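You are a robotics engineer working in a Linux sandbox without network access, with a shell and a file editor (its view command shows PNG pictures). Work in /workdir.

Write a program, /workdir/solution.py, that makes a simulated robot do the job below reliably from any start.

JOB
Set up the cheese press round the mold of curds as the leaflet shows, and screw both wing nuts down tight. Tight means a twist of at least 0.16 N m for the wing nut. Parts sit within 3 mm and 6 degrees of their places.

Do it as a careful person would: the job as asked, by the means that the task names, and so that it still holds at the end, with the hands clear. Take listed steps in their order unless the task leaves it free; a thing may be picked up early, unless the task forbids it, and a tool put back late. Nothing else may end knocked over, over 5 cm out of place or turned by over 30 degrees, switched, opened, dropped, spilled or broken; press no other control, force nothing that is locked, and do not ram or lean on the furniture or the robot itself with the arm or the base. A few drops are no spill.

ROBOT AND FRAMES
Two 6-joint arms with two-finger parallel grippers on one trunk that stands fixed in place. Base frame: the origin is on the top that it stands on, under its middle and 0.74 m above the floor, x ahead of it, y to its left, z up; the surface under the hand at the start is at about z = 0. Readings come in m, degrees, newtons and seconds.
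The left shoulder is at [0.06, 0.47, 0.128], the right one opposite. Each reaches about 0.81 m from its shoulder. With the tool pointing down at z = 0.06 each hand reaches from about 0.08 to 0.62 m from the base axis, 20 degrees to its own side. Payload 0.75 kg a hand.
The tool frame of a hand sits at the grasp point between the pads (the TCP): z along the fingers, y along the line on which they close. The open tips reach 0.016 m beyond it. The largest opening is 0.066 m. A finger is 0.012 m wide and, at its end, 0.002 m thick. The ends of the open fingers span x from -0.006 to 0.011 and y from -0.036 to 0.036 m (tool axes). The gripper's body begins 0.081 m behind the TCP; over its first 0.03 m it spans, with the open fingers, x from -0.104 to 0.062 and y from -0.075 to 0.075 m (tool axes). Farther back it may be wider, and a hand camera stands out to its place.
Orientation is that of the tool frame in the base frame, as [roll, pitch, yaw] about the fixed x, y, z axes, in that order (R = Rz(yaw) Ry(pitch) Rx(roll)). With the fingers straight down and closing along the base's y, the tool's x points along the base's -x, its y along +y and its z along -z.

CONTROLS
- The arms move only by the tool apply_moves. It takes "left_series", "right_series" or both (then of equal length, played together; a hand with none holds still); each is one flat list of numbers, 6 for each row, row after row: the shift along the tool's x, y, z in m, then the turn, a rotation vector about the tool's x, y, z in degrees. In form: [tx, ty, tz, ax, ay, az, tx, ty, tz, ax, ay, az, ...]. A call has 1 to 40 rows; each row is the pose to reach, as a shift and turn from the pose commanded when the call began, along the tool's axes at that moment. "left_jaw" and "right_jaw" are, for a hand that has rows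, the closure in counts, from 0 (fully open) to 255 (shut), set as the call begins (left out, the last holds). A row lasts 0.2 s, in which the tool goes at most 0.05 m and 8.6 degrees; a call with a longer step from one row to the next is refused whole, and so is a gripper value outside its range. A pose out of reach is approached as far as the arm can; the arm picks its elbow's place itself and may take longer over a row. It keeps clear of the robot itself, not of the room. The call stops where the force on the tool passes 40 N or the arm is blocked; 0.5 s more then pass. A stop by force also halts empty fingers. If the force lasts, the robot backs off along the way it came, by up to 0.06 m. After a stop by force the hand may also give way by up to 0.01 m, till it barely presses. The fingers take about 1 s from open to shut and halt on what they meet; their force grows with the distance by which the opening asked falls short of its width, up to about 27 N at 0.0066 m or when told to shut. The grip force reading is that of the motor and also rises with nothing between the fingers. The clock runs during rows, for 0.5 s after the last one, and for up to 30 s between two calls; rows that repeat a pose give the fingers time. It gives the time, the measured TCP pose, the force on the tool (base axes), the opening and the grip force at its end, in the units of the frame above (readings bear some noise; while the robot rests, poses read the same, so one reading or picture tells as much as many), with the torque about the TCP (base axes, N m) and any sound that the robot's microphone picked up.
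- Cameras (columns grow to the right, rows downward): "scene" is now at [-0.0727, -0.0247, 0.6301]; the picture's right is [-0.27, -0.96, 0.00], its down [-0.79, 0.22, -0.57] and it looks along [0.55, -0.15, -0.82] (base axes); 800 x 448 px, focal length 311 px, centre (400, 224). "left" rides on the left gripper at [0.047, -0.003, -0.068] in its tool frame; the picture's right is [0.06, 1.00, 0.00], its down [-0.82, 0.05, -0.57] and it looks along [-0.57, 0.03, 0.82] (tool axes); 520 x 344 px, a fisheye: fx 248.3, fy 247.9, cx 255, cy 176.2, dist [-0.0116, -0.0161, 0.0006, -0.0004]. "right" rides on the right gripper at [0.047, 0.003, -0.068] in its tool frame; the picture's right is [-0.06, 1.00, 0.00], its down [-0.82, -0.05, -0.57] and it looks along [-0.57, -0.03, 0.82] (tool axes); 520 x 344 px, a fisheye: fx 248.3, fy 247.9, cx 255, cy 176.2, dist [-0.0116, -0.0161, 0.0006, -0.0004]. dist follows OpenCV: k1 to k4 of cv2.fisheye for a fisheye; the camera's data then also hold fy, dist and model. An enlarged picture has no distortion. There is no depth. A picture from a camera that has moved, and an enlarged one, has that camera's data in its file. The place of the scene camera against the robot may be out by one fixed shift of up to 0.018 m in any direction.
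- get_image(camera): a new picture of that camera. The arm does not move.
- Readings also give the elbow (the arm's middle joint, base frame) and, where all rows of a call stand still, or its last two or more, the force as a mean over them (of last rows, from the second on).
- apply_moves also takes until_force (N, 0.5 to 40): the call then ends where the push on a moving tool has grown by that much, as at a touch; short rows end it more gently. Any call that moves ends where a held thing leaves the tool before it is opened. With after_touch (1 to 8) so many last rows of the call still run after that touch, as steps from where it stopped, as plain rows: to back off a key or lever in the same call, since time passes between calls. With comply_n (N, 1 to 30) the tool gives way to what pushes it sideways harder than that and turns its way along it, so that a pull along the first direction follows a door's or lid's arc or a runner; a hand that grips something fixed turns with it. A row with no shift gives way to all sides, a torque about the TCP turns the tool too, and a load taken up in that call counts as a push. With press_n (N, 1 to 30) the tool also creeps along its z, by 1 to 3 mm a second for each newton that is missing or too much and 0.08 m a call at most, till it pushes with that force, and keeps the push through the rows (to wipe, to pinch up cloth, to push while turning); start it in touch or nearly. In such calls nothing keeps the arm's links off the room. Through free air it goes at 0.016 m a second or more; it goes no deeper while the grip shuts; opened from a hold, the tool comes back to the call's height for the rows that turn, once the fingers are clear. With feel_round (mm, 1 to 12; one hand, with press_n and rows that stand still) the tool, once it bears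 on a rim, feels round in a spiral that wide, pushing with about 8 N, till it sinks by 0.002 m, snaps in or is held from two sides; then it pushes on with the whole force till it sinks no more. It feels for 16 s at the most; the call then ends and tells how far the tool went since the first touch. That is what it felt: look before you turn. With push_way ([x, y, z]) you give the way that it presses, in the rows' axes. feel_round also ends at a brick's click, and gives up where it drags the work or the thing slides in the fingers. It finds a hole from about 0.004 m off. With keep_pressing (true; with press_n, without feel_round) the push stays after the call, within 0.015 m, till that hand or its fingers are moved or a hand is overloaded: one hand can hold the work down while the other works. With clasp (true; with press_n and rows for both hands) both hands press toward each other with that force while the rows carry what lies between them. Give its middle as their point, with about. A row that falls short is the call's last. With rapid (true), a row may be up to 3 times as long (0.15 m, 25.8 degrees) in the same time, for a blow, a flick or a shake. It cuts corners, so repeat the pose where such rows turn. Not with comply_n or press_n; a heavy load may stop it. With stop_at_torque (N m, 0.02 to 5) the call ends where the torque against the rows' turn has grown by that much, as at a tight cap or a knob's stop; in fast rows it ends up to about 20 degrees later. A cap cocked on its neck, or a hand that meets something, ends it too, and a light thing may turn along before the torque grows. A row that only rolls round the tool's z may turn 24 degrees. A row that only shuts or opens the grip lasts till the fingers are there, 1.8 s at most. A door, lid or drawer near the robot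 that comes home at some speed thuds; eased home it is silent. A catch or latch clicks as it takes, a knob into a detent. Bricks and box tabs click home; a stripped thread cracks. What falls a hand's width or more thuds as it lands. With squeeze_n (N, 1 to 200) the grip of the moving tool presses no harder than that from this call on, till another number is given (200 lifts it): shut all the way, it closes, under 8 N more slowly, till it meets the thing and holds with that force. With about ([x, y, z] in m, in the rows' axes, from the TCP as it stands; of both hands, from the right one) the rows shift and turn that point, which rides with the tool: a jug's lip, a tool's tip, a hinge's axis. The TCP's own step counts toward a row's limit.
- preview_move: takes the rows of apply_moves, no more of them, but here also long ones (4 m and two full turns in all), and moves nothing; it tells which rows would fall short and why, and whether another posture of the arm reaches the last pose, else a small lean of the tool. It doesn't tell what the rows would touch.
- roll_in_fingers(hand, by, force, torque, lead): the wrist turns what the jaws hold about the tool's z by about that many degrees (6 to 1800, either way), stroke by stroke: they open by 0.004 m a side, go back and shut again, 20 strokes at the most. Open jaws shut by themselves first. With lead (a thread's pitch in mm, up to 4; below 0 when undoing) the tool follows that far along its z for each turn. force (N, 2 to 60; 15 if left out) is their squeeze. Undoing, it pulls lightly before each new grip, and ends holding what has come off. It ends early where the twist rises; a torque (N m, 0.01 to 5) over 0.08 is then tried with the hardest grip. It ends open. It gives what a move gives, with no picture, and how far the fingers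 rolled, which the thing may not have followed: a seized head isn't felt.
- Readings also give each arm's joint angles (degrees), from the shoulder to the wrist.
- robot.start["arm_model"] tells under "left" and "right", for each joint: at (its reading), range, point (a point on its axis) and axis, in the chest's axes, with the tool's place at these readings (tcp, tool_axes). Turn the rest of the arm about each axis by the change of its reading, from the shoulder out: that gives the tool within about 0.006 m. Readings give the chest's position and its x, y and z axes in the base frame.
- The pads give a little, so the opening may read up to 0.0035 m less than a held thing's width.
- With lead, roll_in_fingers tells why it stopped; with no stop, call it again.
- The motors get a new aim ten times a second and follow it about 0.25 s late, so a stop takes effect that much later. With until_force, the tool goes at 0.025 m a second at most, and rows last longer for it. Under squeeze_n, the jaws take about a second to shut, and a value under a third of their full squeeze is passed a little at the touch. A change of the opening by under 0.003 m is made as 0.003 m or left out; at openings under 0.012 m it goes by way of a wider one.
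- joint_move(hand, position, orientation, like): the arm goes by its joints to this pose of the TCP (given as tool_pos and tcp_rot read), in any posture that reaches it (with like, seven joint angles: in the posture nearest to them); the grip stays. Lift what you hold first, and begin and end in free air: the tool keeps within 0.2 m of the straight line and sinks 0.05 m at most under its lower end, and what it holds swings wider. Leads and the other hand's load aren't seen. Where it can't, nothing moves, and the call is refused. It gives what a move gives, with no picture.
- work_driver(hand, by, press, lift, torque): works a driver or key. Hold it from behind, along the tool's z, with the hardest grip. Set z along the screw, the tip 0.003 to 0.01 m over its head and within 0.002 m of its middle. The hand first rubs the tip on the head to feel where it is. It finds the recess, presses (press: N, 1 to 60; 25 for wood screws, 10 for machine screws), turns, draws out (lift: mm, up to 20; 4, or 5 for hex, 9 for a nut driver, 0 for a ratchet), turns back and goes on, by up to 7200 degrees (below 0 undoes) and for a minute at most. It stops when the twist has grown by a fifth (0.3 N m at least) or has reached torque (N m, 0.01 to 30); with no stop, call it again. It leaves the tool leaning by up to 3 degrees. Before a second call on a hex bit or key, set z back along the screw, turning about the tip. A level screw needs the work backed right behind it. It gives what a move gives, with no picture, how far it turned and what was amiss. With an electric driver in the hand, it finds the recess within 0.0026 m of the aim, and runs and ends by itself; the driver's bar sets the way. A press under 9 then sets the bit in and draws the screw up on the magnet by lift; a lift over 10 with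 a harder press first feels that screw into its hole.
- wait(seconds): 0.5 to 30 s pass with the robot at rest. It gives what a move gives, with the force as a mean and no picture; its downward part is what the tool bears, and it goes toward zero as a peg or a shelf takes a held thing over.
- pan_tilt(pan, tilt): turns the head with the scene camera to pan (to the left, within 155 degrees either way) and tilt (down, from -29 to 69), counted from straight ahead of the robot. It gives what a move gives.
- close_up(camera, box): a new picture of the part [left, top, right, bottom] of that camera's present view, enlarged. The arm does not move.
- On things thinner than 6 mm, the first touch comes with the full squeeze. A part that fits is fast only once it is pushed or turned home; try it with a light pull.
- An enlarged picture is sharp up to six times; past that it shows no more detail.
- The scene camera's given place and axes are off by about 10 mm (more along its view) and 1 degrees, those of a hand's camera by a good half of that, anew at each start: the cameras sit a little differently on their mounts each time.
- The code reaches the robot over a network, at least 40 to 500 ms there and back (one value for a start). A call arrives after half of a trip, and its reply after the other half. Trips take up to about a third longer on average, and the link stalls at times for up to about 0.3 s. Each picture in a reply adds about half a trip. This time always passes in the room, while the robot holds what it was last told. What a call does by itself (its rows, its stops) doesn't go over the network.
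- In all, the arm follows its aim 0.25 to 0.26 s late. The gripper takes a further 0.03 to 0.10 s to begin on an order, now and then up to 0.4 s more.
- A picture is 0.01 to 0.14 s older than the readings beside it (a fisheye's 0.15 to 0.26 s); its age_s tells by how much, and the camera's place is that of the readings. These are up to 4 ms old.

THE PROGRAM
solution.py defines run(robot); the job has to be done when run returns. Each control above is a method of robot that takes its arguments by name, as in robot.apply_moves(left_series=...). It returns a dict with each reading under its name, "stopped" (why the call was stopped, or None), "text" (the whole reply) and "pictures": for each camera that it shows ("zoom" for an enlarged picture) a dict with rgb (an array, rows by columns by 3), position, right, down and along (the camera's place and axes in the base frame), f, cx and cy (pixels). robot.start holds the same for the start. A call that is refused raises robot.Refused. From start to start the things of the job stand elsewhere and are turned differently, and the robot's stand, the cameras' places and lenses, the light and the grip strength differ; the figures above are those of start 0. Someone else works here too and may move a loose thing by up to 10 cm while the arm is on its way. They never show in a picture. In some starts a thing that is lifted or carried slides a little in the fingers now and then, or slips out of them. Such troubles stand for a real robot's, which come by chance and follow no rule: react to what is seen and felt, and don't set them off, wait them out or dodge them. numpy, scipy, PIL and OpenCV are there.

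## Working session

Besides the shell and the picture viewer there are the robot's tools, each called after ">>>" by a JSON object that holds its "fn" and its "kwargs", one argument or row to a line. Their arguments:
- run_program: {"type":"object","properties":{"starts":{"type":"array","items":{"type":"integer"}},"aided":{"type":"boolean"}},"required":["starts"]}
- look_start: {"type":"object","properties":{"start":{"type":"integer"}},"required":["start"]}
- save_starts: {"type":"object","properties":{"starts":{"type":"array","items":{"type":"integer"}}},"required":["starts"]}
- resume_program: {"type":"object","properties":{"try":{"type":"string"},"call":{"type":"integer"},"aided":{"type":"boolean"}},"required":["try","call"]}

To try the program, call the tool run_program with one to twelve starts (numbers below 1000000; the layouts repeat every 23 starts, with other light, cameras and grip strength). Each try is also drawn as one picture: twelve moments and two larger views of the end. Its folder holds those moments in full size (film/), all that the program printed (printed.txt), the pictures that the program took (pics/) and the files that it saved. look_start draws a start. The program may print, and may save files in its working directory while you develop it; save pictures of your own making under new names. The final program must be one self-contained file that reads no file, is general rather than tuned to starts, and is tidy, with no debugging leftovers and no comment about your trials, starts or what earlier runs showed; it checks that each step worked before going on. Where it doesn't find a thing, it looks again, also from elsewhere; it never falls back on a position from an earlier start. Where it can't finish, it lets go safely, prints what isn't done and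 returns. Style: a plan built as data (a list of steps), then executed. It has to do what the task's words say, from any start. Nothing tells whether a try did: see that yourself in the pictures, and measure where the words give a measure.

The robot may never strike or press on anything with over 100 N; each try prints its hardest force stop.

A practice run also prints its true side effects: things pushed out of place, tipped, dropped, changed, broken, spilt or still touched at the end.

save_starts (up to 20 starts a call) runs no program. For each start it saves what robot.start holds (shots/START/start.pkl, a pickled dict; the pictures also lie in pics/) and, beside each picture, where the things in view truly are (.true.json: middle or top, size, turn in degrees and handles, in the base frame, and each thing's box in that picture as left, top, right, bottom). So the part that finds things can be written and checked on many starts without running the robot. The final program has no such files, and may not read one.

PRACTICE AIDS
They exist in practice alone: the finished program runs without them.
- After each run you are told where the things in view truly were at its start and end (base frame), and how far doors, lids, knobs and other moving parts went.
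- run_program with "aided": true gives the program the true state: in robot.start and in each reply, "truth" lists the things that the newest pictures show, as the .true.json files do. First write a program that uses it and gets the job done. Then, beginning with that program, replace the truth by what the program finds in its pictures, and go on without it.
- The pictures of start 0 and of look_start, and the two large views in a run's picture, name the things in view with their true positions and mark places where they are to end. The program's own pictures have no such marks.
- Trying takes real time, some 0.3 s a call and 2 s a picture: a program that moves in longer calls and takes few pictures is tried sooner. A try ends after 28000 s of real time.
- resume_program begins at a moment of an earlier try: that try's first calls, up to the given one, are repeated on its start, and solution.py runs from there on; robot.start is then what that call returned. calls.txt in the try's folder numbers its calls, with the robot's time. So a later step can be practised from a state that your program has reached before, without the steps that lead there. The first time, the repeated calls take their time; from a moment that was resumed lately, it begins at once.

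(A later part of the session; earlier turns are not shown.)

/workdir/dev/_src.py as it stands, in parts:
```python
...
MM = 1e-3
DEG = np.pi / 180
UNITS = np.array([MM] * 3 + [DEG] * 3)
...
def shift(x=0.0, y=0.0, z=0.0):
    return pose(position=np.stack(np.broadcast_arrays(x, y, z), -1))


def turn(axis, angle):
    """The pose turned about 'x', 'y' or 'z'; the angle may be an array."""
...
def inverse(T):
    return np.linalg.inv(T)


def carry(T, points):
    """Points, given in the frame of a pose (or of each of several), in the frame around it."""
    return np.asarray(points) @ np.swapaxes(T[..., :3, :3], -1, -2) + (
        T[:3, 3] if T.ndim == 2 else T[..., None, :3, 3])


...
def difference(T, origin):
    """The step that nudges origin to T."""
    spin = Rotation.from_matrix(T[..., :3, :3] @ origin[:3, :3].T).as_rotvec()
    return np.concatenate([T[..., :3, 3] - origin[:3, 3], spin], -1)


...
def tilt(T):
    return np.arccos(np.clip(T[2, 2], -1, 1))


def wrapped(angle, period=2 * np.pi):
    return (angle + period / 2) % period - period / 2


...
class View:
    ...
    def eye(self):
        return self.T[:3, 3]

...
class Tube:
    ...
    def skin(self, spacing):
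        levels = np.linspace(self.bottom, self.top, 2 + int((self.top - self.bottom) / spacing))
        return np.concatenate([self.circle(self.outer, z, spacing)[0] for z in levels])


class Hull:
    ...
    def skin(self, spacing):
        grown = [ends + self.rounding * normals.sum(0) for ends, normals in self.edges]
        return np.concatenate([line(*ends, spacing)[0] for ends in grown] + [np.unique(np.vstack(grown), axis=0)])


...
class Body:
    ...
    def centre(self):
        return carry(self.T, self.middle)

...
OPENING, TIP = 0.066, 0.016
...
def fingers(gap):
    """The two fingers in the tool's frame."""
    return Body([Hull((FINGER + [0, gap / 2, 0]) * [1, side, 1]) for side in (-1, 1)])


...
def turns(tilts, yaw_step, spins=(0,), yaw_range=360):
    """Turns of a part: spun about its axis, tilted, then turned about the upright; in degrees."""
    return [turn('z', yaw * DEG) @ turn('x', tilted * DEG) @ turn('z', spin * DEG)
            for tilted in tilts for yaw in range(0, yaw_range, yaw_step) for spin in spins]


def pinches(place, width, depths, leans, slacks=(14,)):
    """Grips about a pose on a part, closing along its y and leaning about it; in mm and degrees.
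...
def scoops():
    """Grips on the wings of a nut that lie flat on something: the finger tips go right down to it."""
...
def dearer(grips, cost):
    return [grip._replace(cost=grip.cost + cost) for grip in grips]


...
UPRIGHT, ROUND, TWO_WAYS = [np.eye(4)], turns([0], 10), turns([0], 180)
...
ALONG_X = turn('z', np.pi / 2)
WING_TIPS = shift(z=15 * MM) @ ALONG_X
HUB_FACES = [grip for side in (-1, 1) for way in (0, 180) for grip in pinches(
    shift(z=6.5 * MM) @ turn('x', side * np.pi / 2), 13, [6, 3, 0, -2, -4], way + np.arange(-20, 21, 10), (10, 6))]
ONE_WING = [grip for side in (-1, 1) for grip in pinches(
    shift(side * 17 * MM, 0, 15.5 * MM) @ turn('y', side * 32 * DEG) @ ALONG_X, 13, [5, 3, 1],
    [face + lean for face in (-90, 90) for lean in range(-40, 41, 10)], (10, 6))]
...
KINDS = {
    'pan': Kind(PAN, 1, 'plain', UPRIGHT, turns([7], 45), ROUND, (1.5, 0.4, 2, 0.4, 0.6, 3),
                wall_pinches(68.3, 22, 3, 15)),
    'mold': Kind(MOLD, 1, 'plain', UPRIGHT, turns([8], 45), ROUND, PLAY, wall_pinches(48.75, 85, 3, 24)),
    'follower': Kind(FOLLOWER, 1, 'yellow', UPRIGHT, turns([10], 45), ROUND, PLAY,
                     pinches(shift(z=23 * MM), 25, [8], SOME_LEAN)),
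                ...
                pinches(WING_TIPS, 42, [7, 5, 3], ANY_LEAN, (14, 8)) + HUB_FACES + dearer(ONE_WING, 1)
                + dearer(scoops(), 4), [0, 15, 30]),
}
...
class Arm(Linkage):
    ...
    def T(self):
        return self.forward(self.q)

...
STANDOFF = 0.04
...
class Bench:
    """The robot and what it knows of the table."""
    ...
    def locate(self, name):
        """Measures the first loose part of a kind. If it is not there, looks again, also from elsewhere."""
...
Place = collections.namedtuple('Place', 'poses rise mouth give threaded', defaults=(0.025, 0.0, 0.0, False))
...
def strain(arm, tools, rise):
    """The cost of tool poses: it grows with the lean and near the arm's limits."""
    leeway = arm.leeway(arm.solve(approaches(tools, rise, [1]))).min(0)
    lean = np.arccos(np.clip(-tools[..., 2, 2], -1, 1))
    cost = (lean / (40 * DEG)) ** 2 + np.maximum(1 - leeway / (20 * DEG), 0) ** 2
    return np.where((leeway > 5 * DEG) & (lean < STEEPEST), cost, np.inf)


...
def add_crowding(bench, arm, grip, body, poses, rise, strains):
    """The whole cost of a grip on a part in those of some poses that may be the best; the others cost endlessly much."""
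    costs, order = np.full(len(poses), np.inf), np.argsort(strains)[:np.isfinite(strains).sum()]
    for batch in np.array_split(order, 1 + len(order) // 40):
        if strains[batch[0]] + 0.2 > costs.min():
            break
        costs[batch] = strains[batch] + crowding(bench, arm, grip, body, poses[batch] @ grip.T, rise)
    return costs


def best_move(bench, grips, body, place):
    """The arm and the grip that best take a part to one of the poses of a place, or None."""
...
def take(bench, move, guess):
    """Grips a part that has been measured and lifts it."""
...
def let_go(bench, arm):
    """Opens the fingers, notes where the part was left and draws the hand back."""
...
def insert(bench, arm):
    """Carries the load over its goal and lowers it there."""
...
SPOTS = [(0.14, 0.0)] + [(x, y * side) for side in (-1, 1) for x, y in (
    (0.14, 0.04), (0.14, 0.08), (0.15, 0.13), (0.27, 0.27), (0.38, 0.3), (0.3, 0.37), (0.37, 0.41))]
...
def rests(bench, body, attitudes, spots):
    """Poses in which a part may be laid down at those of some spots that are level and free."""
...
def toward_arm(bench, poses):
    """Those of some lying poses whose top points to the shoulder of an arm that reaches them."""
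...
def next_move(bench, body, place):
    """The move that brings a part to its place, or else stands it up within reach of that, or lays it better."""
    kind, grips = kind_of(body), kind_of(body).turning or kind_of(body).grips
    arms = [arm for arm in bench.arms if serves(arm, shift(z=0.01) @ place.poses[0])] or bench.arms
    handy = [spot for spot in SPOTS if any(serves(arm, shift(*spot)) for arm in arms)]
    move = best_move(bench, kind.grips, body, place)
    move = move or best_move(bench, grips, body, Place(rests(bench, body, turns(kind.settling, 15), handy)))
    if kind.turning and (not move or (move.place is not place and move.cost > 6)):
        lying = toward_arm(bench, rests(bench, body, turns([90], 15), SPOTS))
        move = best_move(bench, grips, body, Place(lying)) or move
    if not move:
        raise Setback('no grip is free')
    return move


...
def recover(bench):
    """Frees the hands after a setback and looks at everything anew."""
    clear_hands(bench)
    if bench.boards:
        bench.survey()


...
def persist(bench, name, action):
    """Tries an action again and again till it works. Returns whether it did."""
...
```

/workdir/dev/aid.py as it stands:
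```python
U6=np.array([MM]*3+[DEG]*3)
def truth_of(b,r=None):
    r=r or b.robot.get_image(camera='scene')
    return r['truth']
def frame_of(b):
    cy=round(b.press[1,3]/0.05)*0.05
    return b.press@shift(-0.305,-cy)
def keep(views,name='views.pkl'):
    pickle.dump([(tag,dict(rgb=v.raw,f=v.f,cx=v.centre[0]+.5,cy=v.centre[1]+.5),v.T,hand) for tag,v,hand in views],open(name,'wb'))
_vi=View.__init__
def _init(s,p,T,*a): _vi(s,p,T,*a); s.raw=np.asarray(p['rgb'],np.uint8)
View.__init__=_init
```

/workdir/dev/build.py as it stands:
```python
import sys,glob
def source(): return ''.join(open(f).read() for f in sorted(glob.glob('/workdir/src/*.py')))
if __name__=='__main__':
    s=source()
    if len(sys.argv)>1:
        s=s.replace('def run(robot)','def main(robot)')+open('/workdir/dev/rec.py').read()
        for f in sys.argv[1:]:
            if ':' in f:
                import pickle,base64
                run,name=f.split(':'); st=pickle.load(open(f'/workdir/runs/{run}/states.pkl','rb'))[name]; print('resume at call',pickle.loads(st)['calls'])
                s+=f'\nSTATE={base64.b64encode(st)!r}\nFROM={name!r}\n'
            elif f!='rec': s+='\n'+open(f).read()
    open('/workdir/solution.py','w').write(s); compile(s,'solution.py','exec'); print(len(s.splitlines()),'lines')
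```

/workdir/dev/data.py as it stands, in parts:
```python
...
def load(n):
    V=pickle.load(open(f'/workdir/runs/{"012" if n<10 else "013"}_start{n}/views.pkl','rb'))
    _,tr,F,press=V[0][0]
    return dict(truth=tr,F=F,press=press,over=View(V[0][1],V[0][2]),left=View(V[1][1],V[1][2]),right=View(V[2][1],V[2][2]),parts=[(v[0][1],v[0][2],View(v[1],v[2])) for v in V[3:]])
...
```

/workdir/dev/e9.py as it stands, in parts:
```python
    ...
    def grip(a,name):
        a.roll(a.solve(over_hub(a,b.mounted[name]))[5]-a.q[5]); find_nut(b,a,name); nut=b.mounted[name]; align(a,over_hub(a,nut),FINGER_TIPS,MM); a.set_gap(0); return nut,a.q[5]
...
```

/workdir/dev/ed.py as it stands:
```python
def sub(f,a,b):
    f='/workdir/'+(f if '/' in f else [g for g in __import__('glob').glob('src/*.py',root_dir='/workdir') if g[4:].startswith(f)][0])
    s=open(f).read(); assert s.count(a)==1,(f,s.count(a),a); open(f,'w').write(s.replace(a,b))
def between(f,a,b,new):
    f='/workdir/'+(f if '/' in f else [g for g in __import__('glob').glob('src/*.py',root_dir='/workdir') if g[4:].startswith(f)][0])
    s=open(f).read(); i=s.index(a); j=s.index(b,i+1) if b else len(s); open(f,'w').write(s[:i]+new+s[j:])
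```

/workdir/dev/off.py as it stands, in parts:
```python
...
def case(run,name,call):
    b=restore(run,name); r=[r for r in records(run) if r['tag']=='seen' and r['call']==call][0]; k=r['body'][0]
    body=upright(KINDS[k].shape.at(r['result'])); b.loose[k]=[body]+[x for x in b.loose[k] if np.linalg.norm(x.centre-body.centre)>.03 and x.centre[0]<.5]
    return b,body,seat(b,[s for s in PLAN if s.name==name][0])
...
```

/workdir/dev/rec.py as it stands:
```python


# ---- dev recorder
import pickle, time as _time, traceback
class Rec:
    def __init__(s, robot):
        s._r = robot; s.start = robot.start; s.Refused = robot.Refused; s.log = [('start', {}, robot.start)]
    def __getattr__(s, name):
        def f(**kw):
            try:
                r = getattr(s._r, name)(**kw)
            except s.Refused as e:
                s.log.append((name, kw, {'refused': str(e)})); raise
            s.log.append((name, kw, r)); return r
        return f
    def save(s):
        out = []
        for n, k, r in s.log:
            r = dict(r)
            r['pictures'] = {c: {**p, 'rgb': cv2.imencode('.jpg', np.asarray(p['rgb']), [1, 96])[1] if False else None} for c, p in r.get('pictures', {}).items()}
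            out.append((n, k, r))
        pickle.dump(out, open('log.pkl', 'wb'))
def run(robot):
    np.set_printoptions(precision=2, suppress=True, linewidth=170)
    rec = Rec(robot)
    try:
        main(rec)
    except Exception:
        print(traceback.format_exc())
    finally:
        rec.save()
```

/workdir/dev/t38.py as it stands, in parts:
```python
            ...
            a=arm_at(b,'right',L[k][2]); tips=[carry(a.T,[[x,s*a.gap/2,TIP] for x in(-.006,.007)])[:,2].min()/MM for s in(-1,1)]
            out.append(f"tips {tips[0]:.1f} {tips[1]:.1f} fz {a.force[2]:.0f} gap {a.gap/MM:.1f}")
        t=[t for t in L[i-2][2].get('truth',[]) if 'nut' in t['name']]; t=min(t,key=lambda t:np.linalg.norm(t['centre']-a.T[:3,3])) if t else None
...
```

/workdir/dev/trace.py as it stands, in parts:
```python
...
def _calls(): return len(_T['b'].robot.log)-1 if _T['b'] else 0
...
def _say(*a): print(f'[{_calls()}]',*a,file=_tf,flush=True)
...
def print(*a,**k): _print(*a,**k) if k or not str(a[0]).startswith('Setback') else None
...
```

```bash
cd /workdir/dev; python3 - <<'E'
from t40 import *
b,body,place=case('028_start19','left wing nut',766)
for a in b.arms: a.readings=b.robot.start
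print({k:[(x.centre/MM).round() for x in v] for k,v in b.loose.items()}, [(x.centre/MM).round() for x in b.boards])
R=rests(b,body,turns([90],15),SPOTS); print(len(R)); L=toward_arm(b,R); print(len(L),np.unique((L[:,:2,3]*20).round(),axis=0)/20)
P=body.T@np.array(TWO_WAYS)
for g in dearer(ONE_WING,1):
  for arm in b.arms:
    a=strain(arm,P@g.T,STANDOFF)
    if not np.isfinite(a.min()): continue
    a=add_crowding(b,arm,g,body,P,STANDOFF,a)
    if not np.isfinite(a.min()): continue
    s=strain(arm,L@g.T,.025); c=add_crowding(b,arm,g,body,L,.025,s)
    print(arm.side,g.cost,a.round(1),s.min(),c.min())
E
```

```text
{'pan': [], 'mold': [], 'follower': [], 'pusher': [], 'bar': [], 'collar': [], 'nut': [array([116.,  -6.,   9.])]} [array([340., 330.,   5.]), array([ 337., -261.,    5.]), array([ 221., -204.,   14.])]
288
43 [[ 0.15 -0.05]
 [ 0.15  0.  ]
 [ 0.15  0.05]
 [ 0.15  0.1 ]
 [ 0.3  -0.25]
 [ 0.3   0.25]
 [ 0.3   0.35]
 [ 0.4  -0.3 ]
 [ 0.4   0.3 ]
 [ 0.4   0.4 ]]Traceback (most recent call last):
  File "<stdin>", line 13, in <module>
  File "/workdir/dev/_src.py", line 1386, in add_crowding
    if strains[batch[0]] + 0.2 > costs.min():
               ~~~~~^^^
IndexError: index 0 is out of bounds for axis 0 with size 0
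```

```bash
cd /workdir; python3 - <<'E'
import sys; sys.path.insert(0,'dev')
from ed import *
sub('i_handle',"""    for batch in np.array_split(order, 1 + len(order) // 40):
""","""    for batch in (order[first:first + 30] for first in range(0, len(order), 30)):
""")
E
cd dev; python3 - <<'E'
from t40 import *
b,body,place=case('028_start19','left wing nut',766)
for a in b.arms: a.readings=b.robot.start
R=rests(b,body,turns([90],15),SPOTS); L=toward_arm(b,R)
P=body.T@np.array(TWO_WAYS)
for g in dearer(ONE_WING,1):
  for arm in b.arms:
    a=strain(arm,P@g.T,STANDOFF)
    a=add_crowding(b,arm,g,body,P,STANDOFF,a)
    if not np.isfinite(a.min()): continue
    s=strain(arm,L@g.T,.025); c=add_crowding(b,arm,g,body,L,.025,s)
    T=L[s.argmin()]@g.T
    print(arm.side,g.cost,a.round(1),round(s.min(),1),c.min(),g.T[:3,2].round(2),round(carry(T,fingers(g.opening).skin(.003))[:,2].min()/MM-L[s.argmin()][2,3]/MM+8.9,1))
E
```

```text
left 1.0 [inf 0.7] inf inf [-0.26  0.87 -0.42] -72.3
right 1.0 [inf 0.8] inf inf [-0.26  0.87 -0.42] -72.3
left 1.4 [inf 0.7] inf inf [-0.26  0.87 -0.42] -72.3
right 1.4 [inf 0.8] inf inf [-0.26  0.87 -0.42] -72.3
left 1.2 [inf 0.7] inf inf [-0.26  0.87 -0.42] -74.1
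right 1.2 [inf 0.8] inf inf [-0.26  0.87 -0.42] -74.1
left 1.6 [inf 0.6] inf inf [-0.26  0.87 -0.42] -74.1
right 1.6 [inf 0.8] inf inf [-0.26  0.87 -0.42] -74.1
left 1.4 [inf 0.6] inf inf [-0.26  0.87 -0.42] -75.8
right 1.4 [inf 0.9] inf inf [-0.26  0.87 -0.42] -75.8
left 1.8 [inf 0.6] inf inf [-0.26  0.87 -0.42] -75.8
right 1.8 [inf 0.9] inf inf [-0.26  0.87 -0.42] -75.8
```

```bash
cd /workdir; python3 - <<'E'
import sys; sys.path.insert(0,'dev')
from ed import *
between('c_zkinds','HUB_FACES = ','ONE_WING = ','''HUB_FACES = [grip for side in (-1, 1) for grip in pinches(
    shift(z=6.5 * MM) @ turn('x', side * np.pi / 2), 13, [6, 3, 0, -2, -4], range(-40, 41, 10), (10, 6))]
''')
sub('c_zkinds',"dearer(scoops(), 4), [0, 15, 30]),","dearer(scoops(), 4), [0, 15, -15, 30, -30]),")
sub('k_plan',"turns([90], 15), SPOTS","turns([90, -90], 15), SPOTS")
E
cat > dev/e11.py <<'E'

def one_wing(angle,width,depths):
    return [grip for side in (-1, 1) for grip in pinches(shift(side * 17.3 * MM, 0, 15.4 * MM) @ turn('y', side * angle * DEG) @ ALONG_X, width, depths,
        [face + lean for face in (-90, 90) for lean in range(-40, 41, 10)], (10,))]
def main(robot):
    b=Bench(robot); persist(b,'cal',b.calibrate); persist(b,'sv',b.survey); kind=KINDS['nut']
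    KINDS['nut']=kind._replace(play=(3,1,3,9,9,14)); kind=KINDS['nut']
    b.loose['nut'].sort(key=lambda n:-n.centre[0]); rng=np.random.default_rng(int(abs(b.arms[0].offsets[0])*1e6)); out=[]; last=None
    fams={'W32':one_wing(32,13,[6,4]),'W45':one_wing(45,13.5,[6,4]),'W58':one_wing(58,14,[6,4])}; order=list(fams); rng.shuffle(order); n=0
    spots=[s for s in SPOTS if s[1]<-.03]
    while _calls()<760:
        try:
            body=b.locate('nut'); up=tilt(body.T)<20*DEG
            if last: out.append(last+('UP' if up else f't{tilt(body.T)/DEG:.0f}')); _say('RESULT',out[-1]); last=None
            b.failed_grips=[]; move=None
            if not up:
                name=order[n%3]; move=best_move(b,fams[name],body,Place(rests(b,body,turns(kind.settling,15),spots)))
                n+=bool(move)
            if not move:
                name='lay'; P=rests(b,body,turns([90,-90],15),spots); P=toward_arm(b,P); P=P[rng.random(len(P))<.5]
                move=best_move(b,kind.turning,body,Place(P))
            if not move: b.loose['nut'].reverse(); n+=1; continue
            last=f"{name} r{np.arcsin(body.T[2,0])/DEG:.0f} lean {np.arccos(-(move.body.T@move.grip.T)[2,2])/DEG:.0f}/{np.arccos(-(move.goal@move.grip.T)[2,2])/DEG:.0f} t{tilt(move.goal)/DEG:.0f} gc{move.grip.cost:.1f} "
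            take(b,move,body); a=move.arm
            d=difference(inverse(move.grip.T)@inverse(a.load.T),np.eye(4))/UNITS; g=inverse(a.load.T); g=g if g[0,3]>0 else turn('z',np.pi)@g
            last+=f"gap {a.gap/MM:.1f} ang {wrapped(np.arctan2(-g[2,1],g[0,1]),np.pi)/DEG:.0f} off {np.arcsin(g[1,1])/DEG:.0f} at {(carry(g,[0,0,TIP-.005])/MM).round()} "
            insert(b,a); last+=f"gap {a.gap/MM:.1f} "; let_go(b,a)
        except Setback as e:
            if last: last+='!!'+str(e)[-70:].replace('; the commanded pose is now the measured one','')+' '
            for _ in range(3):
                try: recover(b); b.loose['nut'].sort(key=lambda n:-n.centre[0]); break
                except Setback: pass
    print(sum(o.endswith('UP') for o in out if o[0]=='W'),'of',sum(o[0]=='W' for o in out))
E
python3 dev/build.py dev/aid.py dev/trace.py dev/e11.py
```

```text
2033 lines
```

>>> {"fn": "run_program", "kwargs": {
  "starts": [0,1,2,3,4,5,6,7,9,10,13,15],
  "aided": true
}}

```text
start 0: the program ran to its end; ended at 1836 s after 763 calls; force stops 0; side effects: none; picture: runs/029_start0/film.png
truly, at the start (base frame, m): drip pan middle [0.174, 0.251, 0.02], turned -39.0 degrees; cheese mold middle [0.464, 0.299, 0.053], turned -140.0 degrees; follower disc middle [0.444, -0.352, 0.026], turned -7.0 degrees; pusher block middle [0.336, -0.332, 0.035], turned 160.0 degrees; cross bar middle [0.433, -0.45, 0.02], turned -177.0 degrees; thrust collar middle [0.19, -0.469, 0.011], turned 99.0 degrees; thrust collar middle [0.292, -0.275, 0.017], turned -153.0 degrees; wing nut middle [0.168, -0.239, 0.009], turned -91.0 degrees; wing nut middle [0.191, -0.34, 0.009], turned 61.0 degrees; blue cutting board middle [0.349, 0.299, 0.005], turned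 -87.0 degrees; blue peg board middle [0.363, -0.337, 0.009], turned -88.0 degrees
truly, at the end (base frame, m): drip pan middle [0.174, 0.251, 0.02], turned -39.0 degrees; cheese mold middle [0.464, 0.299, 0.053], turned -140.0 degrees; follower disc middle [0.444, -0.352, 0.026], turned -7.0 degrees; pusher block middle [0.336, -0.332, 0.035], turned 160.0 degrees; cross bar middle [0.433, -0.45, 0.02], turned -177.0 degrees; thrust collar middle [0.19, -0.469, 0.011], turned 99.0 degrees; thrust collar middle [0.292, -0.275, 0.017], turned -153.0 degrees; wing nut middle [0.168, 0.019, 0.011], turned -113.0 degrees; wing nut middle [0.157, -0.12, 0.011], turned -111.0 degrees; cheese press base middle [0.305, -0.05, 0.095], turned -90.0 degrees; blue cutting board middle [0.349, 0.299, 0.005], turned -87.0 degrees; blue peg board middle [0.363, -0.337, 0.009], turned -88.0 degrees; cheese press leaflet middle [0.645, -0.05, 0.133], turned -90.0 degrees
4 of 9
cpu 530

start 1: the program ran to its end; ended at 2103 s after 763 calls; force stops 0; side effects: none; picture: runs/029_start1/film.png
truly, at the start (base frame, m): drip pan middle [0.24, 0.305, 0.021], turned -57.0 degrees; cheese mold middle [0.414, 0.319, 0.053], turned -171.0 degrees; follower disc middle [0.333, -0.329, 0.026], turned 0.0 degrees; pusher block middle [0.308, -0.492, 0.035], turned -75.0 degrees; cross bar middle [0.453, -0.395, 0.02], turned 103.0 degrees; thrust collar middle [0.205, -0.224, 0.017], turned 9.0 degrees; thrust collar middle [0.16, -0.369, 0.007], turned -20.0 degrees; wing nut middle [0.215, -0.349, 0.019], turned 166.0 degrees; wing nut middle [0.225, -0.482, 0.019], turned -23.0 degrees; blue peg board middle [0.358, -0.363, 0.009], turned -91.0 degrees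; blue cutting board middle [0.341, 0.292, 0.005], turned -93.0 degrees; cheese press base middle [0.305, -0.05, 0.095], turned -90.0 degrees
truly, at the end (base frame, m): drip pan middle [0.24, 0.305, 0.021], turned -57.0 degrees; cheese mold middle [0.414, 0.319, 0.053], turned -171.0 degrees; follower disc middle [0.333, -0.329, 0.026], turned 0.0 degrees; pusher block middle [0.308, -0.492, 0.035], turned -75.0 degrees; cross bar middle [0.453, -0.395, 0.02], turned 103.0 degrees; thrust collar middle [0.205, -0.224, 0.017], turned 9.0 degrees; thrust collar middle [0.16, -0.369, 0.007], turned -20.0 degrees; wing nut middle [0.258, -0.38, 0.021], turned 131.0 degrees; wing nut middle [0.132, -0.115, 0.011], turned -111.0 degrees; blue peg board middle [0.359, -0.363, 0.009], turned -91.0 degrees; cheese press base middle [0.305, -0.05, 0.095], turned -90.0 degrees; blue cutting board middle [0.341, 0.292, 0.005], turned -93.0 degrees
2 of 4
cpu 792

start 2: the program ran to its end; ended at 1844 s after 767 calls; force stops 0; side effects: none; picture: runs/029_start2/film.png
truly, at the start (base frame, m): drip pan middle [0.176, 0.309, 0.019], turned -142.0 degrees; cheese mold middle [0.459, 0.353, 0.053], turned 38.0 degrees; follower disc middle [0.341, -0.187, 0.026], turned -88.0 degrees; pusher block middle [0.317, -0.385, 0.035], turned 34.0 degrees; cross bar middle [0.468, -0.361, 0.02], turned -43.0 degrees; thrust collar middle [0.184, -0.24, 0.012], turned 90.0 degrees; thrust collar middle [0.148, -0.138, 0.007], turned 92.0 degrees; wing nut middle [0.237, -0.331, 0.019], turned -21.0 degrees; wing nut middle [0.288, -0.11, 0.011], turned 1.0 degrees; cheese press base middle [0.305, 0.05, 0.095], turned -90.0 degrees; blue peg board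 middle [0.359, -0.252, 0.009], turned -88.0 degrees; cheese press leaflet middle [0.645, 0.05, 0.133], turned -90.0 degrees; blue cutting board middle [0.357, 0.352, 0.005], turned -91.0 degrees
truly, at the end (base frame, m): drip pan middle [0.176, 0.309, 0.019], turned -142.0 degrees; cheese mold middle [0.459, 0.353, 0.053], turned 38.0 degrees; follower disc middle [0.342, -0.187, 0.026], turned -88.0 degrees; pusher block middle [0.317, -0.385, 0.035], turned 34.0 degrees; cross bar middle [0.469, -0.361, 0.02], turned -43.0 degrees; thrust collar middle [0.184, -0.24, 0.012], turned 92.0 degrees; thrust collar middle [0.148, -0.138, 0.007], turned 92.0 degrees; wing nut middle [0.269, -0.264, 0.021], turned -146.0 degrees; wing nut middle [0.159, -0.038, 0.011], turned 54.0 degrees; blue peg board middle [0.359, -0.252, 0.009], turned -88.0 degrees; cheese press base middle [0.305, 0.05, 0.095], turned -90.0 degrees; blue cutting board middle [0.357, 0.352, 0.005], turned -91.0 degrees
8 of 13
cpu 362

start 3: the program ran to its end; ended at 1660 s after 764 calls; force stops 0; side effects: none; picture: runs/029_start3/film.png
truly, at the start (base frame, m): drip pan middle [0.197, 0.323, 0.021], turned 103.0 degrees; cheese mold middle [0.487, 0.349, 0.053], turned 167.0 degrees; follower disc middle [0.34, -0.19, 0.026], turned -90.0 degrees; pusher block middle [0.326, -0.363, 0.035], turned 103.0 degrees; cross bar middle [0.474, -0.207, 0.02], turned 69.0 degrees; thrust collar middle [0.155, -0.31, 0.007], turned 103.0 degrees; thrust collar middle [0.168, -0.132, 0.01], turned -86.0 degrees; wing nut middle [0.138, -0.135, 0.009], turned 62.0 degrees; wing nut middle [0.175, -0.39, 0.009], turned 148.0 degrees; cheese press base middle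 [0.305, 0.05, 0.095], turned -90.0 degrees; blue peg board middle [0.355, -0.255, 0.009], turned -90.0 degrees; cheese press leaflet middle [0.645, 0.05, 0.133], turned -90.0 degrees; blue cutting board middle [0.345, 0.347, 0.005], turned -84.0 degrees
truly, at the end (base frame, m): drip pan middle [0.197, 0.323, 0.021], turned 103.0 degrees; cheese mold middle [0.487, 0.349, 0.053], turned 167.0 degrees; follower disc middle [0.34, -0.19, 0.026], turned -90.0 degrees; pusher block middle [0.326, -0.365, 0.035], turned 99.0 degrees; cross bar middle [0.474, -0.207, 0.02], turned 69.0 degrees; thrust collar middle [0.155, -0.31, 0.007], turned 103.0 degrees; thrust collar middle [0.168, -0.132, 0.01], turned -86.0 degrees; wing nut middle [0.383, -0.28, 0.021], turned 100.0 degrees; wing nut middle [0.145, -0.072, 0.011], turned 22.0 degrees; blue peg board middle [0.355, -0.255, 0.009], turned -90.0 degrees; cheese press base middle [0.305, 0.05, 0.095], turned -90.0 degrees; blue cutting board middle [0.345, 0.347, 0.005], turned -84.0 degrees; cheese press leaflet middle [0.645, 0.05, 0.133], turned -90.0 degrees
7 of 9
cpu 373

start 4: the program ran to its end; ended at 1737 s after 770 calls; force stops 3, the hardest at 57 N; side effects: none; picture: runs/029_start4/film.png
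truly, at the start (base frame, m): drip pan middle [0.183, 0.321, 0.021], turned 6.0 degrees; cheese mold middle [0.473, 0.351, 0.053], turned 65.0 degrees; follower disc middle [0.358, -0.229, 0.026], turned 158.0 degrees; pusher block middle [0.396, -0.43, 0.035], turned 18.0 degrees; cross bar middle [0.455, -0.305, 0.02], turned -90.0 degrees; thrust collar middle [0.251, -0.257, 0.017], turned 81.0 degrees; thrust collar middle [0.17, -0.269, 0.007], turned 28.0 degrees; wing nut middle [0.223, -0.354, 0.019], turned -161.0 degrees; wing nut middle [0.249, -0.44, 0.019], turned -141.0 degrees; cheese press base middle [0.305, 0.0, 0.095], turned -90.0 degrees; blue peg board middle [0.355, -0.305, 0.009], turned -90.0 degrees; cheese press leaflet middle [0.645, 0.0, 0.133], turned -90.0 degrees; blue cutting board middle [0.32, 0.346, 0.005], turned -100.0 degrees
truly, at the end (base frame, m): drip pan middle [0.183, 0.321, 0.021], turned 6.0 degrees; cheese mold middle [0.473, 0.351, 0.053], turned 65.0 degrees; follower disc middle [0.358, -0.229, 0.026], turned 158.0 degrees; pusher block middle [0.405, -0.432, 0.035], turned 9.0 degrees; cross bar middle [0.456, -0.305, 0.02], turned -90.0 degrees; thrust collar middle [0.252, -0.257, 0.017], turned 81.0 degrees; thrust collar middle [0.17, -0.269, 0.007], turned 28.0 degrees; wing nut middle [0.148, -0.04, 0.009], turned -31.0 degrees; wing nut middle [0.161, -0.15, 0.011], turned -93.0 degrees; cheese press base middle [0.305, 0.0, 0.095], turned -90.0 degrees; blue peg board middle [0.356, -0.305, 0.009], turned -90.0 degrees; blue cutting board middle [0.32, 0.346, 0.005], turned -100.0 degrees
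8 of 15
cpu 424

start 5: the program ran to its end; ended at 2489 s after 761 calls; force stops 0; side effects: none; picture: runs/029_start5/film.png
truly, at the start (base frame, m): drip pan middle [0.222, 0.24, 0.021], turned -84.0 degrees; cheese mold middle [0.426, 0.333, 0.053], turned -64.0 degrees; follower disc middle [0.339, -0.317, 0.026], turned 84.0 degrees; pusher block middle [0.342, -0.541, 0.021], turned -7.0 degrees; cross bar middle [0.461, -0.447, 0.02], turned 101.0 degrees; thrust collar middle [0.188, -0.32, 0.017], turned 99.0 degrees; thrust collar middle [0.187, -0.378, 0.017], turned 39.0 degrees; wing nut middle [0.279, -0.452, 0.019], turned -88.0 degrees; wing nut middle [0.233, -0.295, 0.019], turned 60.0 degrees; blue peg board middle [0.348, -0.358, 0.009], turned -94.0 degrees; blue cutting board middle [0.326, 0.291, 0.005], turned -95.0 degrees
truly, at the end (base frame, m): drip pan middle [0.222, 0.24, 0.021], turned -84.0 degrees; cheese mold middle [0.426, 0.333, 0.053], turned -64.0 degrees; follower disc middle [0.339, -0.317, 0.026], turned 84.0 degrees; pusher block middle [0.342, -0.541, 0.021], turned -7.0 degrees; cross bar middle [0.461, -0.447, 0.02], turned 101.0 degrees; wing nut middle [0.183, -0.109, 0.011], turned 69.0 degrees; wing nut middle [0.132, -0.105, 0.011], turned -129.0 degrees; cheese press base middle [0.305, -0.05, 0.095], turned -90.0 degrees; blue peg board middle [0.348, -0.358, 0.009], turned -94.0 degrees; blue cutting board middle [0.326, 0.291, 0.005], turned -95.0 degrees
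3 of 7
cpu 736

start 6: the program ran to its end; ended at 1474 s after 802 calls; force stops 0; side effects: none; picture: runs/029_start6/film.png
truly, at the start (base frame, m): drip pan middle [0.181, 0.232, 0.021], turned 117.0 degrees; cheese mold middle [0.415, 0.24, 0.053], turned -14.0 degrees; follower disc middle [0.339, -0.28, 0.026], turned -167.0 degrees; pusher block middle [0.355, -0.495, 0.035], turned -44.0 degrees; cross bar middle [0.465, -0.312, 0.02], turned -110.0 degrees; thrust collar middle [0.254, -0.3, 0.017], turned 170.0 degrees; thrust collar middle [0.247, -0.486, 0.017], turned -91.0 degrees; wing nut middle [0.174, -0.227, 0.009], turned -36.0 degrees; wing nut middle [0.161, -0.329, 0.009], turned -83.0 degrees; blue peg board middle [0.363, -0.363, 0.009], turned -91.0 degrees; blue cutting board middle [0.35, 0.236, 0.005], turned -89.0 degrees; cheese press base middle [0.305, -0.05, 0.095], turned -90.0 degrees
truly, at the end (base frame, m): drip pan middle [0.181, 0.232, 0.021], turned 117.0 degrees; cheese mold middle [0.415, 0.24, 0.053], turned -14.0 degrees; follower disc middle [0.339, -0.28, 0.026], turned -166.0 degrees; pusher block middle [0.358, -0.53, 0.021], turned 0.0 degrees; cross bar middle [0.466, -0.311, 0.02], turned -110.0 degrees; thrust collar middle [0.254, -0.3, 0.017], turned 170.0 degrees; thrust collar middle [0.247, -0.486, 0.017], turned -91.0 degrees; wing nut middle [0.138, -0.107, 0.011], turned 89.0 degrees; wing nut middle [0.356, -0.417, 0.019], turned 80.0 degrees; blue peg board middle [0.363, -0.363, 0.009], turned -91.0 degrees; blue cutting board middle [0.35, 0.236, 0.005], turned -89.0 degrees
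12 of 14
cpu 327

start 7: the program ran to its end; ended at 1490 s after 774 calls; force stops 0; side effects: none; picture: runs/029_start7/film.png
truly, at the start (base frame, m): drip pan middle [0.24, 0.402, 0.021], turned -7.0 degrees; cheese mold middle [0.409, 0.419, 0.053], turned -47.0 degrees; follower disc middle [0.311, -0.199, 0.026], turned 162.0 degrees; pusher block middle [0.41, -0.358, 0.035], turned -136.0 degrees; cross bar middle [0.469, -0.179, 0.02], turned 102.0 degrees; thrust collar middle [0.226, -0.218, 0.017], turned 85.0 degrees; thrust collar middle [0.277, -0.303, 0.017], turned 36.0 degrees; wing nut middle [0.207, -0.382, 0.019], turned -79.0 degrees; wing nut middle [0.163, -0.313, 0.009], turned 32.0 degrees; cheese press base middle [0.305, 0.05, 0.095], turned -90.0 degrees; blue peg board middle [0.355, -0.255, 0.009], turned -90.0 degrees; cheese press leaflet middle [0.644, 0.055, 0.133], turned -90.0 degrees; blue cutting board middle [0.332, 0.373, 0.005], turned -96.0 degrees
truly, at the end (base frame, m): drip pan middle [0.24, 0.402, 0.021], turned -7.0 degrees; cheese mold middle [0.409, 0.419, 0.053], turned -47.0 degrees; follower disc middle [0.311, -0.199, 0.026], turned 162.0 degrees; pusher block middle [0.415, -0.355, 0.035], turned -138.0 degrees; cross bar middle [0.469, -0.179, 0.02], turned 102.0 degrees; thrust collar middle [0.226, -0.218, 0.017], turned 85.0 degrees; thrust collar middle [0.277, -0.303, 0.017], turned 36.0 degrees; wing nut middle [0.307, -0.356, 0.021], turned -2.0 degrees; wing nut middle [0.123, 0.0, 0.009], turned -162.0 degrees; blue peg board middle [0.355, -0.255, 0.009], turned -90.0 degrees; blue cutting board middle [0.332, 0.373, 0.005], turned -96.0 degrees; cheese press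 base middle [0.305, 0.05, 0.095], turned -90.0 degrees
9 of 15
cpu 398

start 9: the program ran to its end; ended at 1533 s after 760 calls; force stops 0; side effects: none; picture: runs/029_start9/film.png
truly, at the start (base frame, m): drip pan middle [0.195, 0.253, 0.021], turned 85.0 degrees; cheese mold middle [0.411, 0.219, 0.053], turned -65.0 degrees; follower disc middle [0.356, -0.385, 0.026], turned -118.0 degrees; pusher block middle [0.518, -0.31, 0.035], turned -156.0 degrees; cross bar middle [0.455, -0.355, 0.02], turned -90.0 degrees; thrust collar middle [0.148, -0.336, 0.007], turned -166.0 degrees; thrust collar middle [0.195, -0.196, 0.01], turned -179.0 degrees; wing nut middle [0.249, -0.343, 0.019], turned 51.0 degrees; wing nut middle [0.196, -0.376, 0.019], turned 109.0 degrees; blue peg board middle [0.355, -0.355, 0.009], turned -90.0 degrees; blue cutting board middle [0.32, 0.274, 0.005], turned -80.0 degrees
truly, at the end (base frame, m): drip pan middle [0.195, 0.253, 0.021], turned 85.0 degrees; cheese mold middle [0.411, 0.219, 0.053], turned -65.0 degrees; follower disc middle [0.332, -0.302, 0.026], turned -121.0 degrees; pusher block middle [0.518, -0.31, 0.035], turned -156.0 degrees; cross bar middle [0.455, -0.355, 0.02], turned -90.0 degrees; thrust collar middle [0.195, -0.196, 0.01], turned -179.0 degrees; wing nut middle [0.134, -0.139, 0.011], turned -158.0 degrees; wing nut middle [0.124, -0.029, 0.009], turned 149.0 degrees; cheese press base middle [0.305, -0.05, 0.095], turned -90.0 degrees; blue peg board middle [0.355, -0.355, 0.009], turned -90.0 degrees; blue cutting board middle [0.32, 0.274, 0.005], turned -80.0 degrees
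12 of 16
cpu 276

start 10: the program ran to its end; ended at 1822 s after 772 calls; force stops 0; side effects: none; picture: runs/029_start10/film.png
truly, at the start (base frame, m): drip pan middle [0.19, 0.308, 0.021], turned 154.0 degrees; cheese mold middle [0.363, 0.296, 0.053], turned -109.0 degrees; follower disc middle [0.427, -0.255, 0.026], turned -171.0 degrees; pusher block middle [0.396, -0.435, 0.035], turned -23.0 degrees; cross bar middle [0.461, -0.369, 0.02], turned 0.0 degrees; thrust collar middle [0.242, -0.35, 0.017], turned 15.0 degrees; thrust collar middle [0.146, -0.203, 0.007], turned 47.0 degrees; wing nut middle [0.174, -0.313, 0.009], turned 92.0 degrees; wing nut middle [0.174, -0.385, 0.009], turned -137.0 degrees; cheese press base middle [0.305, 0.0, 0.095], turned -90.0 degrees; blue peg board middle [0.354, -0.322, 0.009], turned -88.0 degrees; cheese press leaflet middle [0.645, 0.0, 0.133], turned -90.0 degrees; blue cutting board middle [0.354, 0.329, 0.005], turned -90.0 degrees
truly, at the end (base frame, m): drip pan middle [0.19, 0.308, 0.021], turned 154.0 degrees; cheese mold middle [0.363, 0.296, 0.053], turned -109.0 degrees; follower disc middle [0.427, -0.255, 0.026], turned -171.0 degrees; pusher block middle [0.396, -0.435, 0.035], turned -23.0 degrees; cross bar middle [0.461, -0.369, 0.02], turned 0.0 degrees; thrust collar middle [0.242, -0.35, 0.017], turned 15.0 degrees; thrust collar middle [0.146, -0.203, 0.007], turned 47.0 degrees; wing nut middle [0.284, -0.286, 0.021], turned -173.0 degrees; wing nut middle [0.147, -0.088, 0.011], turned 96.0 degrees; blue cutting board middle [0.354, 0.329, 0.005], turned -90.0 degrees; blue peg board middle [0.354, -0.322, 0.009], turned -88.0 degrees
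7 of 10
cpu 539

start 13: the program ran to its end; ended at 1547 s after 776 calls; force stops 0; side effects: none; picture: runs/029_start13/film.png
truly, at the start (base frame, m): drip pan middle [0.243, 0.184, 0.021], turned -101.0 degrees; cheese mold middle [0.452, 0.306, 0.053], turned 84.0 degrees; follower disc middle [0.34, -0.29, 0.026], turned -90.0 degrees; pusher block middle [0.367, -0.378, 0.035], turned -139.0 degrees; cross bar middle [0.506, -0.293, 0.02], turned 94.0 degrees; thrust collar middle [0.284, -0.437, 0.017], turned 57.0 degrees; thrust collar middle [0.16, -0.243, 0.007], turned 60.0 degrees; wing nut middle [0.177, -0.322, 0.009], turned 89.0 degrees; wing nut middle [0.231, -0.412, 0.019], turned 81.0 degrees; blue peg board middle [0.355, -0.355, 0.009], turned -90.0 degrees; blue cutting board middle [0.31, 0.254, 0.005], turned -89.0 degrees; cheese press base middle [0.305, -0.05, 0.095], turned -90.0 degrees
truly, at the end (base frame, m): drip pan middle [0.243, 0.184, 0.021], turned -101.0 degrees; cheese mold middle [0.452, 0.306, 0.053], turned 84.0 degrees; follower disc middle [0.398, -0.271, 0.026], turned -90.0 degrees; pusher block middle [0.367, -0.378, 0.035], turned -140.0 degrees; cross bar middle [0.506, -0.293, 0.02], turned 94.0 degrees; thrust collar middle [0.284, -0.437, 0.017], turned 57.0 degrees; thrust collar middle [0.16, -0.243, 0.007], turned 60.0 degrees; wing nut middle [0.303, -0.377, 0.019], turned -45.0 degrees; wing nut middle [0.146, -0.133, 0.011], turned -91.0 degrees; blue peg board middle [0.355, -0.355, 0.009], turned -90.0 degrees; cheese press base middle [0.305, -0.05, 0.095], turned -90.0 degrees; blue cutting board middle [0.31, 0.254, 0.005], turned -89.0 degrees
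13 of 14
cpu 314

start 15: the program ran to its end; ended at 1514 s after 775 calls; force stops 0; side effects: none; picture: runs/029_start15/film.png
truly, at the start (base frame, m): drip pan middle [0.21, 0.279, 0.021], turned 83.0 degrees; cheese mold middle [0.407, 0.313, 0.053], turned 72.0 degrees; follower disc middle [0.334, -0.277, 0.026], turned -108.0 degrees; pusher block middle [0.399, -0.419, 0.035], turned -121.0 degrees; cross bar middle [0.455, -0.303, 0.02], turned -86.0 degrees; thrust collar middle [0.149, -0.237, 0.007], turned -165.0 degrees; thrust collar middle [0.211, -0.431, 0.017], turned -4.0 degrees; wing nut middle [0.243, -0.309, 0.019], turned -90.0 degrees; wing nut middle [0.283, -0.402, 0.019], turned -86.0 degrees; blue peg board middle [0.355, -0.309, 0.009], turned -86.0 degrees; blue cutting board middle [0.366, 0.35, 0.005], turned -90.0 degrees
truly, at the end (base frame, m): drip pan middle [0.21, 0.279, 0.021], turned 83.0 degrees; cheese mold middle [0.407, 0.313, 0.053], turned 72.0 degrees; follower disc middle [0.334, -0.277, 0.026], turned -108.0 degrees; pusher block middle [0.399, -0.418, 0.035], turned -121.0 degrees; cross bar middle [0.455, -0.303, 0.02], turned -86.0 degrees; thrust collar middle [0.149, -0.237, 0.007], turned -165.0 degrees; thrust collar middle [0.212, -0.431, 0.017], turned -4.0 degrees; wing nut middle [0.149, -0.024, 0.009], turned 149.0 degrees; wing nut middle [0.173, -0.121, 0.011], turned -123.0 degrees; cheese press base middle [0.305, 0.0, 0.095], turned -90.0 degrees; blue peg board middle [0.355, -0.309, 0.009], turned -86.0 degrees; blue cutting board middle [0.366, 0.35, 0.005], turned -90.0 degrees
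13 of 15
cpu 374
```

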